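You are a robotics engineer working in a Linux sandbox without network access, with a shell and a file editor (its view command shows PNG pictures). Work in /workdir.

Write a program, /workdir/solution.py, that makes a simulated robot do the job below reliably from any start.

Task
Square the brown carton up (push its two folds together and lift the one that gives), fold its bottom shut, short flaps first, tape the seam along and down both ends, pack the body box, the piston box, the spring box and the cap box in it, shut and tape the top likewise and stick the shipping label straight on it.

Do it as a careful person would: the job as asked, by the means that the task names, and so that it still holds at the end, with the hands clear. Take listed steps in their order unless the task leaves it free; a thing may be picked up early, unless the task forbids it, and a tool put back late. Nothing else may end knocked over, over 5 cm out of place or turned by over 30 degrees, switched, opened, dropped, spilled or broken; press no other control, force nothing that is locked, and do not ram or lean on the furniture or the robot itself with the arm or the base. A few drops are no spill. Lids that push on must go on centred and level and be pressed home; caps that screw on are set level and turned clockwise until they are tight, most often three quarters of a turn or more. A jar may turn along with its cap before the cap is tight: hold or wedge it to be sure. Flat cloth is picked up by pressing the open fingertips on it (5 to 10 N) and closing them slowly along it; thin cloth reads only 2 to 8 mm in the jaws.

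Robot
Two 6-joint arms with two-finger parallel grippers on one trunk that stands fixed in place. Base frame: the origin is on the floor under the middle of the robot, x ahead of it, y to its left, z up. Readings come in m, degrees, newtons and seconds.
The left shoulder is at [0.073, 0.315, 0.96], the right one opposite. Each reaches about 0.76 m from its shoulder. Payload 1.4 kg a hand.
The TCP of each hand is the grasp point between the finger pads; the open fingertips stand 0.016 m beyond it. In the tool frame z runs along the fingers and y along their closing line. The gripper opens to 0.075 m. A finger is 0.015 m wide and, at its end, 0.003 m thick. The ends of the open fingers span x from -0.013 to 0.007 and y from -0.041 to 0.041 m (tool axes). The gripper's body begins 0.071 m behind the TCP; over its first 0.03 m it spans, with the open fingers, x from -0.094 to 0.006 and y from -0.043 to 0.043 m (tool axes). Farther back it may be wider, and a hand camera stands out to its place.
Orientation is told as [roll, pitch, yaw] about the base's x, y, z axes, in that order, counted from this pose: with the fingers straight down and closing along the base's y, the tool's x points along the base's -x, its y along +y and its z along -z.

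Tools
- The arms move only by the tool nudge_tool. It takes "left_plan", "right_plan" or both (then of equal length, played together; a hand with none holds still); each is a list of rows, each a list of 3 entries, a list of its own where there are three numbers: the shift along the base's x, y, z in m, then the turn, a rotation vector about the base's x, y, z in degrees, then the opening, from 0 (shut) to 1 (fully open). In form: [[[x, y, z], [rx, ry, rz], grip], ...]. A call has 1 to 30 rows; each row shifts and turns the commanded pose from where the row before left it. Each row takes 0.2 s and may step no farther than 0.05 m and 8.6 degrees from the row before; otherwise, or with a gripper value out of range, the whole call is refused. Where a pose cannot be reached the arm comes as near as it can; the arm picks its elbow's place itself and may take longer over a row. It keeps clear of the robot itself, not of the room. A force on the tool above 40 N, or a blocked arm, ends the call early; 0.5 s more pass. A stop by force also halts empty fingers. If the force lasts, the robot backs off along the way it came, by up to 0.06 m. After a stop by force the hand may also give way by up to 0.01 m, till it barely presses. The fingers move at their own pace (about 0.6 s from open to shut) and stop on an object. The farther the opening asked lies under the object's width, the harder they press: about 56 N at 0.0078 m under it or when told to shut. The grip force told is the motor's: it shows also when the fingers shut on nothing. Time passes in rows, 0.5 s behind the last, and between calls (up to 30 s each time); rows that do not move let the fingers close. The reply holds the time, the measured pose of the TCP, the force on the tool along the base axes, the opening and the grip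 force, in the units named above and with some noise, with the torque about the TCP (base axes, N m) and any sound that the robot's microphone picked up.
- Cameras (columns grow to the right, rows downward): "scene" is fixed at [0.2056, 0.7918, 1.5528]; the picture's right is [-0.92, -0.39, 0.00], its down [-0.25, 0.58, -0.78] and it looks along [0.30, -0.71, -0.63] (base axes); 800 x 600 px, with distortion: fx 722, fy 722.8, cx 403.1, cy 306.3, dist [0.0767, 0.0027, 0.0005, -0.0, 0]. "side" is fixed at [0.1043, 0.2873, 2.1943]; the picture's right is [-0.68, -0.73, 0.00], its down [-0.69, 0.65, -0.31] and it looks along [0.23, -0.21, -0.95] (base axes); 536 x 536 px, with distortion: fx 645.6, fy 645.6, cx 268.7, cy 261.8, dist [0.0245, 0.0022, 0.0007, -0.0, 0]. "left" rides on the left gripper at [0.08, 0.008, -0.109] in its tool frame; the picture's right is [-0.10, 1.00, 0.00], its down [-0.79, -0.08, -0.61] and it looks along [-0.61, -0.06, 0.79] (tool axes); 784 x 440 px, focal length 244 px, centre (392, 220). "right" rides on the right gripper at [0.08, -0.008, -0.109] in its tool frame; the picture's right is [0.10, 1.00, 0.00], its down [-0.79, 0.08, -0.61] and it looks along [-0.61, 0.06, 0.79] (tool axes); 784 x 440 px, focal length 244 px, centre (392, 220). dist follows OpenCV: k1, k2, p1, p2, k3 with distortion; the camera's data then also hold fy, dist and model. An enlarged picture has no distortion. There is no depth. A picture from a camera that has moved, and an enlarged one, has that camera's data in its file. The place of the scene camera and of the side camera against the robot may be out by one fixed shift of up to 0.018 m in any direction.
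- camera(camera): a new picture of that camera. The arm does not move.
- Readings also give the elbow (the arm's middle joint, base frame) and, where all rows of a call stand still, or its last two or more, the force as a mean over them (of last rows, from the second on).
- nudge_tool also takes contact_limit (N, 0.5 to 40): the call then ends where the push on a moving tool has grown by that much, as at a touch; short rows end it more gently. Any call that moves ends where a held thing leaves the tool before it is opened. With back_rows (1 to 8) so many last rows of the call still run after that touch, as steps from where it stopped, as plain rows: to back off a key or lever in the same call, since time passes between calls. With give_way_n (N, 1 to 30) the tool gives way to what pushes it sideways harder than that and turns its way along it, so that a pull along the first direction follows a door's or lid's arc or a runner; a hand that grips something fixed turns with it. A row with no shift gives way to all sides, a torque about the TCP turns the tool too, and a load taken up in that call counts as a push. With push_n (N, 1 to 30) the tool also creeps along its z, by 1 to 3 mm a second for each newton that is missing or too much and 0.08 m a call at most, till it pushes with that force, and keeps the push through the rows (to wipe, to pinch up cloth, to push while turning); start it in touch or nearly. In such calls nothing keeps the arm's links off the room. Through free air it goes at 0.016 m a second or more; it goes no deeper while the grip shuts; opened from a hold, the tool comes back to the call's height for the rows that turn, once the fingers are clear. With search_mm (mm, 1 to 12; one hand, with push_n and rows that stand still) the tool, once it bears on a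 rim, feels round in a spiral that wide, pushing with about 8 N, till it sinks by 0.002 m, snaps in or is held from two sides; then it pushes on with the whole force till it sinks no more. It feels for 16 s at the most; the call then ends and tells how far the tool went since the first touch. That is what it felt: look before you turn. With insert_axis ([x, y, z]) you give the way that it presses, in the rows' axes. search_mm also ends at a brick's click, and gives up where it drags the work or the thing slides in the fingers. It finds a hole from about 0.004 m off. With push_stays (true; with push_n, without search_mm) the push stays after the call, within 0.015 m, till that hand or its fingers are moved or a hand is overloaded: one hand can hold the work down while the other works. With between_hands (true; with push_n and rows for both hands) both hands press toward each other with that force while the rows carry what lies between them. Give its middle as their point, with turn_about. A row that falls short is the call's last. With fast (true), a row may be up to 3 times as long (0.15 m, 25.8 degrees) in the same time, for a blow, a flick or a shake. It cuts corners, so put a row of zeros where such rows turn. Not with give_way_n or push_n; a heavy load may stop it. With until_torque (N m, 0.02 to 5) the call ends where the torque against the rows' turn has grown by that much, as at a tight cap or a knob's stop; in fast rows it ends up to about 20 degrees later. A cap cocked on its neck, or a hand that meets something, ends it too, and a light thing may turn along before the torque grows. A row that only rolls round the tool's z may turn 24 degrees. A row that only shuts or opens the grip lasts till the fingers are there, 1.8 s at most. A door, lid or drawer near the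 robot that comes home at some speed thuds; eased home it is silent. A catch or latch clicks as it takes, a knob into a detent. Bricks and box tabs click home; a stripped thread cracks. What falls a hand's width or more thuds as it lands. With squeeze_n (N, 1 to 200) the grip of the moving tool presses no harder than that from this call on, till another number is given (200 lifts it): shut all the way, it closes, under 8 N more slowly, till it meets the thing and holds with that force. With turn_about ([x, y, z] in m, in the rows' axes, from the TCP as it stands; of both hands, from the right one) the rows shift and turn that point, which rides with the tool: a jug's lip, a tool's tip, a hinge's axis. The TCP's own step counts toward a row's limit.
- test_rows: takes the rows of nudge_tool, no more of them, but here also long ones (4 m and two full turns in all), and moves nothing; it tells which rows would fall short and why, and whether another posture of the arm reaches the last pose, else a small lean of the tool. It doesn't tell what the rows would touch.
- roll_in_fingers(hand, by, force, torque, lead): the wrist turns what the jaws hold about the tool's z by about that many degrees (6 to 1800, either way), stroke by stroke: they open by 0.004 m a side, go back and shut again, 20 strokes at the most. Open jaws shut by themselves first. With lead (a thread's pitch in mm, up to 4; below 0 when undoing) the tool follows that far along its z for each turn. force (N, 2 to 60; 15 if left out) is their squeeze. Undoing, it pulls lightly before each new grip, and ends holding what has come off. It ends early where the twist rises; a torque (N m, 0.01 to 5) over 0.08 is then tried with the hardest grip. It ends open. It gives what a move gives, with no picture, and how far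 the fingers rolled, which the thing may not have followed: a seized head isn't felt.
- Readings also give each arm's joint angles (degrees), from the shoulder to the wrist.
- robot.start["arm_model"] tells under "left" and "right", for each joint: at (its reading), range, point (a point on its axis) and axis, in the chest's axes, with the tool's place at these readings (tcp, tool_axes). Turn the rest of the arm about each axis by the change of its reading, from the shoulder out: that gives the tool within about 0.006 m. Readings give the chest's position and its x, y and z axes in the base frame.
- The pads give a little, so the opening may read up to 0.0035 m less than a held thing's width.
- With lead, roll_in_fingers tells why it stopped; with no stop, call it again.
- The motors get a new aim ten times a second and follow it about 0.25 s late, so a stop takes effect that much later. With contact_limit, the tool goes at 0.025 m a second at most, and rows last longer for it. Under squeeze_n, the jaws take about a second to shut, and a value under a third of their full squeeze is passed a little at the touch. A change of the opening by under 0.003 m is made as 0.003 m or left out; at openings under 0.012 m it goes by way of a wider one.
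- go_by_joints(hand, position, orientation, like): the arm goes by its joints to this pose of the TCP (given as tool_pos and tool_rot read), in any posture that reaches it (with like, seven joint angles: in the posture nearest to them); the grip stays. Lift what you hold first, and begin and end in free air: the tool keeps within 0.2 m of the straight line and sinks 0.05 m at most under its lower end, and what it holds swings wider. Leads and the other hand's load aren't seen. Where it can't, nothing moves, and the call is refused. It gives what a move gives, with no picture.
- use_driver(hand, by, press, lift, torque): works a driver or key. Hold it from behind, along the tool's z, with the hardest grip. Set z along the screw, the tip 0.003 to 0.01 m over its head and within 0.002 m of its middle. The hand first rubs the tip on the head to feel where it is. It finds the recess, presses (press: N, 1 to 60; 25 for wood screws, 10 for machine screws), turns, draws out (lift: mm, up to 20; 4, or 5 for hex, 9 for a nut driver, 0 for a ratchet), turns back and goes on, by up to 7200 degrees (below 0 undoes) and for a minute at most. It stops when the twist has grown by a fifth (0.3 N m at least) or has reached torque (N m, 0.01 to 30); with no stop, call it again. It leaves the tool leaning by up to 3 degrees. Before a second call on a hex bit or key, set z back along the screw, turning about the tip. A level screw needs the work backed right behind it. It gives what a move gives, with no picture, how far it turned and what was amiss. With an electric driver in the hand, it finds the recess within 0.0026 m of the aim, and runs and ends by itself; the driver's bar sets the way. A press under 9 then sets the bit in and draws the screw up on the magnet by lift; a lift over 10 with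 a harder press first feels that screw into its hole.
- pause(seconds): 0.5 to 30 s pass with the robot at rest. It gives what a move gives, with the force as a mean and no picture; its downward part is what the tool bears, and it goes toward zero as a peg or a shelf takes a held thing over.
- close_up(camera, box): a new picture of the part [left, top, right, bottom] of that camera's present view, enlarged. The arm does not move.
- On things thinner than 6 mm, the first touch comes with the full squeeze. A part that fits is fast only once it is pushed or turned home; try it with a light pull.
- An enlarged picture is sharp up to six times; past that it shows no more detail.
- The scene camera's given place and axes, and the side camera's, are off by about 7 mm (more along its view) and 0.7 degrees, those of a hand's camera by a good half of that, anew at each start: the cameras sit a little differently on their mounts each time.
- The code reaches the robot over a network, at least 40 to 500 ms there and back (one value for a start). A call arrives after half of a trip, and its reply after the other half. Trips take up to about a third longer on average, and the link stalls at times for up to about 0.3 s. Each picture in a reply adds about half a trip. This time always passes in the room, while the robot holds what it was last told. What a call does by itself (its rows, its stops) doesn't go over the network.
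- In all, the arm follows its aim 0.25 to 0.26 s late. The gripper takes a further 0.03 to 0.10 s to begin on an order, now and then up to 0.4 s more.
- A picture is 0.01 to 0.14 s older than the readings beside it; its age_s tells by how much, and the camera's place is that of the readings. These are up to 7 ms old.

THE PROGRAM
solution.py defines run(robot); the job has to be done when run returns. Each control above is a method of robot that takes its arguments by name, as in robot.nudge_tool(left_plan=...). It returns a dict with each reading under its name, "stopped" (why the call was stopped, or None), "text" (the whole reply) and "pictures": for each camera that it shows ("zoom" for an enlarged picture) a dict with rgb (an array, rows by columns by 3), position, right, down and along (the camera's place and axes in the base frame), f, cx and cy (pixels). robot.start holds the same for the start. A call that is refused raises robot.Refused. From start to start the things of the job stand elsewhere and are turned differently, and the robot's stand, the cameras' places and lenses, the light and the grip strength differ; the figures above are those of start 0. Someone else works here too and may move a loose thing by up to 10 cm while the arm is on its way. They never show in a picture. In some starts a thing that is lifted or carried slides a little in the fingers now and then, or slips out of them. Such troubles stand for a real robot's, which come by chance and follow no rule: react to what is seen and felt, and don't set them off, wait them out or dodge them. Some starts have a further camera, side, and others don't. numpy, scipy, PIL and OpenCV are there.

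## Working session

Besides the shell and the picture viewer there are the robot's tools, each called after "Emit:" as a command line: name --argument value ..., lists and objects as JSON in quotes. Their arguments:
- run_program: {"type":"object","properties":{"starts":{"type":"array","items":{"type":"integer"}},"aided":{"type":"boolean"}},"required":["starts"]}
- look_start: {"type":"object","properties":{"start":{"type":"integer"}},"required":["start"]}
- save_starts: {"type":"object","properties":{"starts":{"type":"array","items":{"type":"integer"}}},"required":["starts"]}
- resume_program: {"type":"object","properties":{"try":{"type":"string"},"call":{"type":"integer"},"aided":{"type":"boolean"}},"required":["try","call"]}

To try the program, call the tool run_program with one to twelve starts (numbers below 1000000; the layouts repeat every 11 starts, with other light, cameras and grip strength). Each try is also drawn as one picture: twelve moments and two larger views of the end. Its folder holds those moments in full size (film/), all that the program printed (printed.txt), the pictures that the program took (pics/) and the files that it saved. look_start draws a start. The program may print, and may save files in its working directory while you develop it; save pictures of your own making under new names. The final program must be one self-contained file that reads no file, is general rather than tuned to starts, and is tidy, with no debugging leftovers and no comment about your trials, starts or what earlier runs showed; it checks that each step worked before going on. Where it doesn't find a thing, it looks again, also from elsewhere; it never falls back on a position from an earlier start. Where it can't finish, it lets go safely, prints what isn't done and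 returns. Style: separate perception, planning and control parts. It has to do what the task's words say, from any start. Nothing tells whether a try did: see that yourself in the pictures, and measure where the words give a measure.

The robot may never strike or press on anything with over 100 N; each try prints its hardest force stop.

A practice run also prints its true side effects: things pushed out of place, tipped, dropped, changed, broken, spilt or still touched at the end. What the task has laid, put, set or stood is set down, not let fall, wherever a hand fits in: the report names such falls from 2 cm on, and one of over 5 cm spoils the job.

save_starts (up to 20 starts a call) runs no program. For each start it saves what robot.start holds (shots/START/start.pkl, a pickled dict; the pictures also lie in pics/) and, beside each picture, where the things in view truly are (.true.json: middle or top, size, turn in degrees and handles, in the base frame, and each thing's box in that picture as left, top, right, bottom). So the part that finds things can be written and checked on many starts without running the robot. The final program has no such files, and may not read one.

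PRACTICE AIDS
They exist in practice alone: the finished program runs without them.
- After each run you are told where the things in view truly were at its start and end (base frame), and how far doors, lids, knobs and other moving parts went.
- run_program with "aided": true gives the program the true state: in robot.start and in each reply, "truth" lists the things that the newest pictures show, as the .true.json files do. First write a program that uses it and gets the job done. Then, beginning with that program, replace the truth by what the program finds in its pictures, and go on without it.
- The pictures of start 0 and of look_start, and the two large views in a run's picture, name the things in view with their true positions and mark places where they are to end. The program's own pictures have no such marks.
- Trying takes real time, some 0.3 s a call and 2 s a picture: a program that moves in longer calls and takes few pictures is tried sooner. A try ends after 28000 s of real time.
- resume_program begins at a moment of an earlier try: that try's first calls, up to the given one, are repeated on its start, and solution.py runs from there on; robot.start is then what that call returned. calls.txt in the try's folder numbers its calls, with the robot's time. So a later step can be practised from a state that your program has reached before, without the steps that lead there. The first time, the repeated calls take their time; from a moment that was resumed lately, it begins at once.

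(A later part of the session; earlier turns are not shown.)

```bash
cd /workdir; cat src/geom.py src/space.py src/control.py
```

```text
import itertools
import math
import numpy as np
import cv2
from scipy.optimize import least_squares
from scipy.spatial.transform import Rotation

# ---------------------------------------------------------------------------
# Geometry
# ---------------------------------------------------------------------------

X, Y, Z = np.eye(3)
TOOL_DOWN = np.diag([-1.0, 1.0, -1.0])


def vec(*values):
    return np.array(values, float)


def unit(v):
    v = np.asarray(v, float)
    return v / math.sqrt(v @ v)


def cross(a, b):
    return vec(a[1] * b[2] - a[2] * b[1], a[2] * b[0] - a[0] * b[2], a[0] * b[1] - a[1] * b[0])


def rot(axis, degrees):
    return cv2.Rodrigues(unit(axis) * math.radians(degrees))[0]


def rotvec(matrix):
    """Rotation vector of a matrix, in degrees."""
    return np.degrees(Rotation.from_matrix(matrix).as_rotvec())


def from_rotvec(degrees):
    return cv2.Rodrigues(np.radians(np.asarray(degrees, float)))[0]


def wrap(degrees, period=360.0):
    return (degrees + period / 2) % period - period / 2


def heading(v):
    return math.degrees(math.atan2(v[1], v[0]))


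def level(degrees):
    return vec(math.cos(math.radians(degrees)), math.sin(math.radians(degrees)), 0)


class Pose:
    """A rigid placement: position p and rotation matrix R."""

    def __init__(self, p=(0, 0, 0), R=None):
        self.p = np.array(p, float)
        self.R = np.eye(3) if R is None else np.array(R, float)

    def __mul__(self, other):
        if isinstance(other, Pose):
            return Pose(self.p + self.R @ other.p, self.R @ other.R)
        return np.asarray(other, float) @ self.R.T + self.p

    def inv(self):
        return Pose(-self.R.T @ self.p, self.R.T)

    def shifted(self, shift):
        return Pose(self.p + np.asarray(shift, float), self.R)

    def backed(self, distance):
        """The same pose, drawn back along its own z."""
        return self.shifted(-distance * self.R[:, 2])

    def turned(self, axis, degrees, about=None):
        turn = rot(axis, degrees)
        about = self.p if about is None else np.asarray(about, float)
        return Pose(about + turn @ (self.p - about), turn @ self.R)

    def toward(self, other, share):
        turn = from_rotvec(share * rotvec(other.R @ self.R.T))
        return Pose(self.p + share * (other.p - self.p), turn @ self.R)

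    def gap(self, other):
        """Distance (m) and angle (degrees) to another pose."""
        return np.linalg.norm(other.p - self.p), np.linalg.norm(rotvec(other.R @ self.R.T))

    def __repr__(self):
        return 'Pose(%s, %s)' % (np.round(self.p, 4).tolist(), np.round(to_rpy(self.R), 1).tolist())


def from_rpy(rpy):
    return Rotation.from_euler('xyz', rpy, degrees=True).as_matrix() @ TOOL_DOWN


def to_rpy(R):
    return Rotation.from_matrix(R @ TOOL_DOWN).as_euler('xyz', degrees=True)


def axes_zx(z, x):
    """Axes with this z, and x as near to the given direction as it can be."""
    z = unit(z)
    x = unit(np.asarray(x, float) - z * np.dot(x, z))
    return np.column_stack([x, cross(z, x), z])


def axes_zy(z, y):
    z = unit(z)
    y = unit(np.asarray(y, float) - z * np.dot(y, z))
    return np.column_stack([cross(y, z), y, z])


def aim(yaw, lean=0.0, roll=0.0):
    """Tool axes: fingers down, then leaning out by `lean` toward `yaw`, rolled about their own line."""
    return rot(Z, yaw) @ rot(Y, -lean) @ TOOL_DOWN @ rot(Z, roll)


# ---------------------------------------------------------------------------
# Kinematics
# ---------------------------------------------------------------------------

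SIDE = {'left': 1.0, 'right': -1.0}
OTHER = {'left': 'right', 'right': 'left'}
SHOULDER_Z = 0.96
UPPER_ARM, FOREARM, FOREARM_RISE, WRIST, HAND, FINGER_OFFSET = 0.264, 0.245, 0.06, 0.074, 0.1663, 0.044
JOINT_RANGE = np.array([[-148, 173], [-88, 118], [2, 175], [-88, 88], [2, 178], [-118, 118]], float)


def arm_base(hand):
    return vec(0.06, 0.3 * SIDE[hand], SHOULDER_Z)


def chain(hand, q):
    """The tool's pose, and a point on each joint's axis with that axis, at these joint angles."""
    side = SIDE[hand]
    yaw, upper, fore, pitch = np.radians([-side * q[0], q[1], q[1] + q[2] - 90, q[1] + q[2] + q[3] - 90])
    out, across = vec(math.cos(yaw), math.sin(yaw), 0), vec(-math.sin(yaw), math.cos(yaw), 0)

    def ahead(angle):
        return math.cos(angle) * out - math.sin(angle) * Z

    def above(angle):
        return math.sin(angle) * out + math.cos(angle) * Z

    shoulder = arm_base(hand) + 0.02 * out
    elbow = shoulder + UPPER_ARM * above(upper)
    forearm = elbow + FOREARM * ahead(fore) + FOREARM_RISE * above(fore)
    along, up = ahead(pitch), above(pitch)
    wrist = forearm + WRIST * along
    swing, roll = math.radians(side * (q[4] - 90)), math.radians(-side * q[5])
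    z = math.cos(swing) * along + math.sin(swing) * across
    sideways = math.cos(swing) * across - math.sin(swing) * along
    x = math.sin(roll) * sideways - math.cos(roll) * up
    y = math.cos(roll) * sideways + math.sin(roll) * up
    tool = Pose(wrist + HAND * z + FINGER_OFFSET * x, np.array([x, y, z]).T)
    points = np.array([arm_base(hand), shoulder, elbow, forearm, wrist, wrist])
    return tool, points, np.array([-side * Z, across, across, across, side * up, -side * z])


def forward(hand, q):
    return chain(hand, q)[0]


def inverse(hand, pose):
    """Joint angles (elbow up) for a tool pose, and their least distance from a limit in degrees."""
    side = SIDE[hand]
    w = pose.p - FINGER_OFFSET * pose.R[:, 0] - HAND * pose.R[:, 2] - arm_base(hand)
    yaw = math.atan2(w[1], w[0])
    c, s = math.cos(yaw), math.sin(yaw)
    local = np.array([[c, s, 0], [-s, c, 0], [0, 0, 1]]) @ pose.R
    z = local[:, 2]
    swing = math.asin(max(-1.0, min(1.0, z[1])))
    pitch = math.atan2(-z[2], z[0])
    if pitch < -math.pi / 2:
        pitch += 2 * math.pi
    r = math.hypot(w[0], w[1]) - 0.02 - WRIST * math.cos(pitch)
    h = w[2] + WRIST * math.sin(pitch)
    fore = math.hypot(FOREARM, FOREARM_RISE)
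    cosine = (r * r + h * h - UPPER_ARM ** 2 - fore ** 2) / (2 * UPPER_ARM * fore)
    bend = math.acos(max(-1.0, min(1.0, cosine)))
    q2 = math.atan2(r, h) - math.atan2(fore * math.sin(bend), UPPER_ARM + fore * math.cos(bend))
    q3 = bend + math.atan2(FOREARM_RISE, FOREARM)
    q4 = pitch - q2 - (q3 - math.pi / 2)
    down = vec(-math.sin(pitch), 0, -math.cos(pitch))
    roll = math.atan2(np.dot(cross(down, local[:, 0]), z), np.dot(down, local[:, 0]))
    q = np.degrees([-side * yaw, q2, q3, q4, math.pi / 2 + side * swing, -side * roll])
    q[3] = wrap(q[3])
    margin = min(np.min(q - JOINT_RANGE[:, 0]), np.min(JOINT_RANGE[:, 1] - q), math.degrees(bend) - 8)
    if cosine > 1:
        margin = min(margin, -8 - 200 * (cosine - 1))
    return q, margin


JOINT_STIFFNESS = np.array([80.0, 80.0, 80.0, 10.0, 10.0, 10.0])


def jacobian(hand, q, point):
    """Shift of a point fixed in the tool (rows 0-2) and turn (rows 3-5) for each radian of each joint."""
    tool, points, axes = chain(hand, q)
    return np.vstack([np.cross(axes, tool * point - points).T, axes.T])


# ---------------------------------------------------------------------------
# Planning: room for the arms
# ---------------------------------------------------------------------------

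TABLE_Z = 0.74
FULL_OPENING = 0.075
FINGERTIP = vec(0, 0, 0.016)

# Spheres (x, y, z in the tool's axes, radius) that stand for one shut finger and for the rest of the hand.
FINGER_SPHERES = np.array([[-0.003, 0.001, 0.010, 0.006], [-0.007, 0.002, -0.003, 0.010],
                           [-0.014, 0.004, -0.022, 0.016], [-0.024, 0.006, -0.050, 0.024]])
PALM_SPHERES = np.array([
    [-0.020, 0.020, -0.086, 0.028], [-0.020, -0.020, -0.086, 0.028], [-0.068, 0.020, -0.082, 0.028],
    [-0.068, -0.020, -0.082, 0.028], [-0.044, 0, -0.125, 0.040], [-0.044, 0, -0.165, 0.045],
    [0.015, 0, -0.135, 0.013], [0.050, 0, -0.128, 0.013], [0.090, 0, -0.120, 0.028]])
LINK_SHARES = np.array([(1 - s) * np.eye(4)[i] + s * np.eye(4)[i + 1]
                        for i, n in enumerate((5, 6, 2)) for s in np.linspace(0, 1, n + 1)[1:]])
LINKS = len(LINK_SHARES)
FINGERS = slice(LINKS + len(PALM_SPHERES), LINKS + len(PALM_SPHERES) + 2 * len(FINGER_SPHERES))


class Box:
    """A block in the room: its middle and axes, and its half sizes."""

    def __init__(self, frame, half):
        self.frame, self.half = frame, np.array(half, float)

    def moved(self, pose):
        return Box(pose * self.frame, self.half)

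    def corners(self):
        return self.frame * (self.half * np.array([(x, y, z) for x in (-1, 1) for y in (-1, 1) for z in (-1, 1)]))


class Room:
    """A set of blocks to keep clear of; the table and the robot's own trunk are always among them."""

    FIXED = [Box(Pose((0.7, 0, TABLE_Z - 0.2)), (0.5, 1.2, 0.2)), Box(Pose((0, 0, 0.70)), (0.13, 0.44, 0.225)),
             Box(Pose((-0.02, 0, 1.4)), (0.07, 0.07, 0.5))]

    def __init__(self, boxes=()):
        self.boxes = list(boxes)
        every = self.FIXED + self.boxes
        self.middles = np.array([box.frame.p for box in every])[:, None]
        self.axes = np.array([box.frame.R for box in every])
        self.halves = np.array([box.half for box in every])[:, None]

    def plus(self, boxes):
        return Room(self.boxes + list(boxes))

    def gap(self, spheres):
        """Least gap between the spheres and the blocks."""
        over = np.abs((spheres[:, :3] - self.middles) @ self.axes) - self.halves
        outside = np.sqrt((np.maximum(over, 0) ** 2).sum(axis=2)) + np.minimum(over.max(axis=2), 0)
        return (outside - spheres[:, 3]).min()


def hand_spheres(opening=0.0, held=None):
    """The hand at this opening (m), with the spheres of what it holds, in the tool's axes."""
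    finger = FINGER_SPHERES + (0, opening / 2, 0, 0)
    return np.vstack([PALM_SPHERES, finger, finger * (1, -1, 1, 1)] + ([] if held is None else [held]))


SHUT_HAND, OPEN_HAND = hand_spheres(), hand_spheres(FULL_OPENING)


def arm_spheres(hand, q, shape=SHUT_HAND):
    """Spheres (x, y, z, radius) that stand for the arm and its hand at these joint angles."""
    tool, points, _ = chain(hand, q)
    spheres = np.empty((LINKS + len(shape), 4))
    spheres[:LINKS, :3], spheres[:LINKS, 3] = LINK_SHARES @ points[1:5], 0.044
    spheres[LINKS:, :3], spheres[LINKS:, 3] = tool * shape[:, :3], shape[:, 3]
    return spheres


def clearance(a, b):
    """Least gap between two sets of spheres."""
    return (np.sqrt(((a[:, None, :3] - b[None, :, :3]) ** 2).sum(axis=2)) - a[:, None, 3] - b[None, :, 3]).min()


def ease(room, left=None, right=None, shapes=None, fingers=None):
    """How freely the arms stand at these poses: 1 is ample, 0 is just enough.

    The fingers, which are meant to touch the work, are only kept clear of the room `fingers`."""
    marks, arms = [], []
    for hand, pose in (('left', left), ('right', right)):
        if pose is not None:
            q, margin = inverse(hand, pose)
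            spheres = arm_spheres(hand, q, (shapes or {}).get(hand, SHUT_HAND))
            arms.append(spheres)
            marks += [(margin - 4) / 14, (room.gap(spheres[7:FINGERS.start]) - 0.005) / 0.025]
            if fingers is not None:
                marks.append(fingers.gap(spheres[FINGERS]) / 0.015)
    if len(arms) == 2:
        marks.append((clearance(*arms) - 0.035) / 0.04)
    return blend(marks)


def blend(marks):
    """One mark for many: close to the least of them, and no gain from those that are ample."""
    marks = np.minimum(marks, 1.5)
    return marks.min() + 0.02 * (marks.mean() - marks.min())


def best(score, bounds, rounds=8, samples=50):
    """The parameters within the bounds that score highest, by a narrowing random search, and their score."""
    low, high = np.array(bounds, float).T
    chance = np.random.default_rng(0)
    first = [(low + high) / 2] + list(chance.uniform(low, high, (4 * samples, len(low))))
    leaders = sorted(((score(*trial), trial) for trial in first), key=lambda entry: -entry[0])[:3]
    for k in range(rounds):
        for i, (mark, top) in enumerate(leaders):
            for _ in range(samples // len(leaders) + 5):
                nudge = chance.normal(size=len(low)) * (chance.random(len(low)) < 0.6)
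                trial = np.clip(top + nudge * (high - low) * 0.25 * 0.7 ** k, low, high)
                value = score(*trial)
                if value > mark:
                    mark, top = value, trial
            leaders[i] = mark, top
        leaders = sorted(leaders, key=lambda entry: -entry[0])[:3 if k < rounds // 2 else 1]
    return leaders[0][1], leaders[0][0]


def sweep(stations, step=7.0):
    """Joint angles along straight lines between these, no farther apart than the step."""
    out = [stations[0]]
    for a, b in zip(stations, stations[1:]):
        n = max(1, math.ceil(np.abs((b - a) * (1.5, 1.5, 1.3, 1, 1, 0.7)).max() / step))
        out += [a + (b - a) * (i + 1) / n for i in range(n)]
    return out


def route(hand, start, goal, room, shape, other):
    """Joint angles for a way through free air past the room and the other arm's spheres, and its least gap."""
    def gap(q):
        spheres = arm_spheres(hand, q, shape)
        return min(room.gap(spheres[7:]), clearance(spheres, other) - 0.025)

    ends = [inverse(hand, pose)[0] for pose in (start, goal)]
    slack = [max(0.0, 0.025 - gap(q)) for q in ends]

    def least(stations):
        way = sweep(stations)
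        spare = [max(s * max(0.0, 1 - np.abs(q - end).max() / 14) for s, end in zip(slack, ends)) for q in way]
        return min(gap(q) + s for q, s in zip(way, spare))

    def detour(*p):
        vias = [inverse(hand, Pose(pose.p + p[i:i + 3], pose.toward(far, p[i + 3]).R))
                for pose, far, i in ((start, goal, 0), (goal, start, 4))]
        return [ends[0], vias[0][0], vias[1][0], ends[1]], min(vias[0][1], vias[1][1])

    def score(*p):
        stations, margin = detour(*p)
        if margin < 4:
            return (margin - 4) / 100 - 0.2
        return min(least(stations), 0.025) - 1e-5 * np.abs(np.diff(stations, axis=0)).sum()

    stations = ends
    if least(stations) < 0.02:
        stations = max(stations, detour(*best(score, [(-0.14, 0.1), (-0.16, 0.16), (-0.02, 0.2), (0, 0.5)] * 2, 6, 24)[0])[0],
                       key=least)
    return sweep(stations), least(stations)


# ---------------------------------------------------------------------------
# Control
# ---------------------------------------------------------------------------

JOINT_DRAG = np.array([0.22, 0.9, 0.45, 0.45, 0.58, 0.42])
NO_FORCE = np.zeros(3)


class Failed(Exception):
    """A step of the job did not work."""


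class Arms:
    """Moves the two soft arms, aiming off so that they stand where wanted and push as wanted."""

    def __init__(self, robot):
        self.robot = robot
        self.reading = robot.start
        self.offset = {hand: np.zeros(6) for hand in SIDE}
        self.order = {hand: self._told(hand) for hand in SIDE}
        self.goal = {hand: (self.pose(hand), NO_FORCE) for hand in SIDE}
        self.drag = {hand: np.zeros(6) for hand in SIDE}
        self.grip = {hand: min(1.0, self.width(hand) / FULL_OPENING) for hand in SIDE}
        self.point = {hand: FINGERTIP for hand in SIDE}
        self.load = {hand: None for hand in SIDE}
        self.held = {hand: None for hand in SIDE}
        self.astray = set()

    def _told(self, hand):
        return Pose(self.reading[hand + '_tool_pos'], from_rpy(self.reading[hand + '_tool_rot']))

    def joints(self, hand):
        return inverse(hand, self._told(hand))[0] + self.offset[hand]

    def pose(self, hand):
        return forward(hand, self.joints(hand))

    def tip(self, hand):
        return self.pose(hand) * self.point[hand]

    def width(self, hand):
        return self.reading[hand + '_width']

    def force(self, hand):
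        return np.array(self.reading[hand + '_force'], float)

    def shape(self, hand):
        return hand_spheres(self.width(hand), self.held[hand])

    def spheres(self, hand):
        return arm_spheres(hand, self.joints(hand), self.shape(hand))

    def _aimed(self, hand, q, step, force):
        """The order under which the arm, arriving by this step, stands at q and pushes with this force."""
        self.drag[hand] = np.clip(self.drag[hand] + step / 0.15, -1, 1)
        torque = jacobian(hand, q, self.point[hand])[:3].T @ force
        if self.load[hand] is not None:
            middle, weight = self.load[hand]
            torque = torque + jacobian(hand, q, middle)[2] * weight
        q = q - self.offset[hand] + np.degrees(torque / JOINT_STIFFNESS) + JOINT_DRAG * self.drag[hand]
        return forward(hand, np.clip(q, JOINT_RANGE[:, 0] + 0.5, JOINT_RANGE[:, 1] - 0.5))

    def _play(self, ways, grips, hold, **options):
        """Run lists of (joint angles, force), one for each moving hand. Tells whether they ran to the end."""
        orders = {hand: [] for hand in ways}
        for hand, way in ways.items():
            last = inverse(hand, self.goal[hand][0])[0]
            for q, force in way:
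                orders[hand].append(self._aimed(hand, q, q - last, force))
                last = q
            self.goal[hand] = (forward(hand, last), way[-1][1])
            self.grip[hand] = grips.get(hand, self.grip[hand])
        plans = {hand: [] for hand in ways}
        for k in range(len(next(iter(orders.values())))):
            gaps = [self.order[hand].gap(orders[hand][k]) for hand in ways]
            n = max(1, *(math.ceil(max(distance / 0.049, angle / 8.4)) for distance, angle in gaps))
            for hand in ways:
                a, b = self.order[hand], orders[hand][k]
                row = [((b.p - a.p) / n).tolist(), (rotvec(b.R @ a.R.T) / n).tolist(), float(self.grip[hand])]
                plans[hand] += [row] * n
                self.order[hand] = b
        for hand in ways:
            plans[hand] += [[[0.0] * 3, [0.0] * 3, float(self.grip[hand])]] * hold
        for k in range(0, len(next(iter(plans.values()))), 30):
            self.reading = self.robot.nudge_tool(**{hand + '_plan': plans[hand][k:k + 30] for hand in ways}, **options)
            short = 'out of reach' in self.reading['text']
            if self.reading['stopped'] or short:
                for hand in ways:
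                    self.order[hand], self.goal[hand] = self._told(hand), (self.pose(hand), NO_FORCE)
                self.astray |= set(ways) if short else set()
                trace(self, ways)  #DEV
                return False
        trace(self, ways)  #DEV
        return True

    def move(self, left=None, right=None, grips=None, step=0.03, turn=6.0, hold=1, **options):
        """Go in straight lines through poses, or (pose, force) pairs; two hands keep in step."""
        grips = grips or {}
        keys = {hand: [key if isinstance(key, tuple) else (key, NO_FORCE) for key in (way if isinstance(way, list) else [way])]
                for hand, way in (('left', left), ('right', right)) if way is not None}
        count = max([len(way) for way in keys.values()] + [1])
        for hand in grips:
            keys.setdefault(hand, [self.goal[hand]])
        keys = {hand: [self.goal[hand]] + way + way[-1:] * (count - len(way)) for hand, way in keys.items()}
        ways = {hand: [] for hand in keys}
        for k in range(count):
            legs = {hand: way[k:k + 2] for hand, way in keys.items()}
            n = max(1, *(math.ceil(max(*(np.array(a.gap(b)) / (step, turn)), np.linalg.norm(g - f) / 2.5) - 1e-6)
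                         for (a, f), (b, g) in legs.values()))
            for hand, ((a, f), (b, g)) in legs.items():
                ways[hand] += [(inverse(hand, a.toward(b, s))[0], f + s * (g - f)) for s in np.arange(1, n + 1) / n]
        return self._play(ways, grips, hold, **options)

    def push(self, hold=1, **forces):
        """Push with these forces from where the hands stand."""
        return self.move(**{hand: (self.pose(hand), force) for hand, force in forces.items()}, hold=hold)

    def set_grip(self, hold=3, **grips):
        return self.move(grips=grips, hold=hold)

    def travel(self, room, left=None, right=None, grips=None):
        """Go through free air to these poses, round the room's blocks and each other."""
        grips = grips or {}
        goals = {hand: pose for hand, pose in (('left', left), ('right', right)) if pose is not None}
        for hand in self.astray & set(goals):
            told = self._told(hand)
            self.reading = self.robot.go_by_joints(hand=hand, position=told.p.tolist(), orientation=to_rpy(told.R).tolist())
            self.order[hand] = told
            self.astray.discard(hand)
        shapes = {hand: hand_spheres(max(self.width(hand), FULL_OPENING * grips.get(hand, 0)), self.held[hand]) for hand in SIDE}
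        options = []
        for turns in itertools.permutations(goals):
            spheres, ways, gap = {hand: self.spheres(hand) for hand in SIDE}, {}, 1.0
            for hand in turns:
                ways[hand], least = route(hand, self.pose(hand), goals[hand], room, shapes[hand], spheres[OTHER[hand]])
                spheres[hand], gap = arm_spheres(hand, ways[hand][-1], shapes[hand]), min(gap, least)
            options.append((gap, ways))
            if gap > 0.012:
                break
        gap, ways = max(options, key=lambda option: option[0])
        if gap < 0.012: log('   !! route gap', round(gap, 3), list(ways))  #DEV
        if gap < -0.01:
            raise Failed('there is no free way for the arms')
        count = max(len(way) for way in ways.values())
        together = {hand: way + way[-1:] * (count - len(way)) for hand, way in ways.items()}
        legs = [{hand: way} for hand, way in ways.items()]
        if len(ways) == 2 and all(clearance(arm_spheres('left', a, shapes['left']), arm_spheres('right', b, shapes['right'])) > 0.05
                                  for a, b in zip(together['left'], together['right'])):
            legs = [together]
        for leg in legs:
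            if not self._play({hand: [(q, NO_FORCE) for q in way] for hand, way in leg.items()}, grips, 1):
                raise Failed('an arm was stopped on its way')

    def picture(self, camera, box=None):
        reply = self.robot.camera(camera=camera) if box is None else self.robot.close_up(camera=camera, box=[int(v) for v in box])
        seen(self, reply)  #DEV
        return reply['pictures'][camera if box is None else 'zoom']
```

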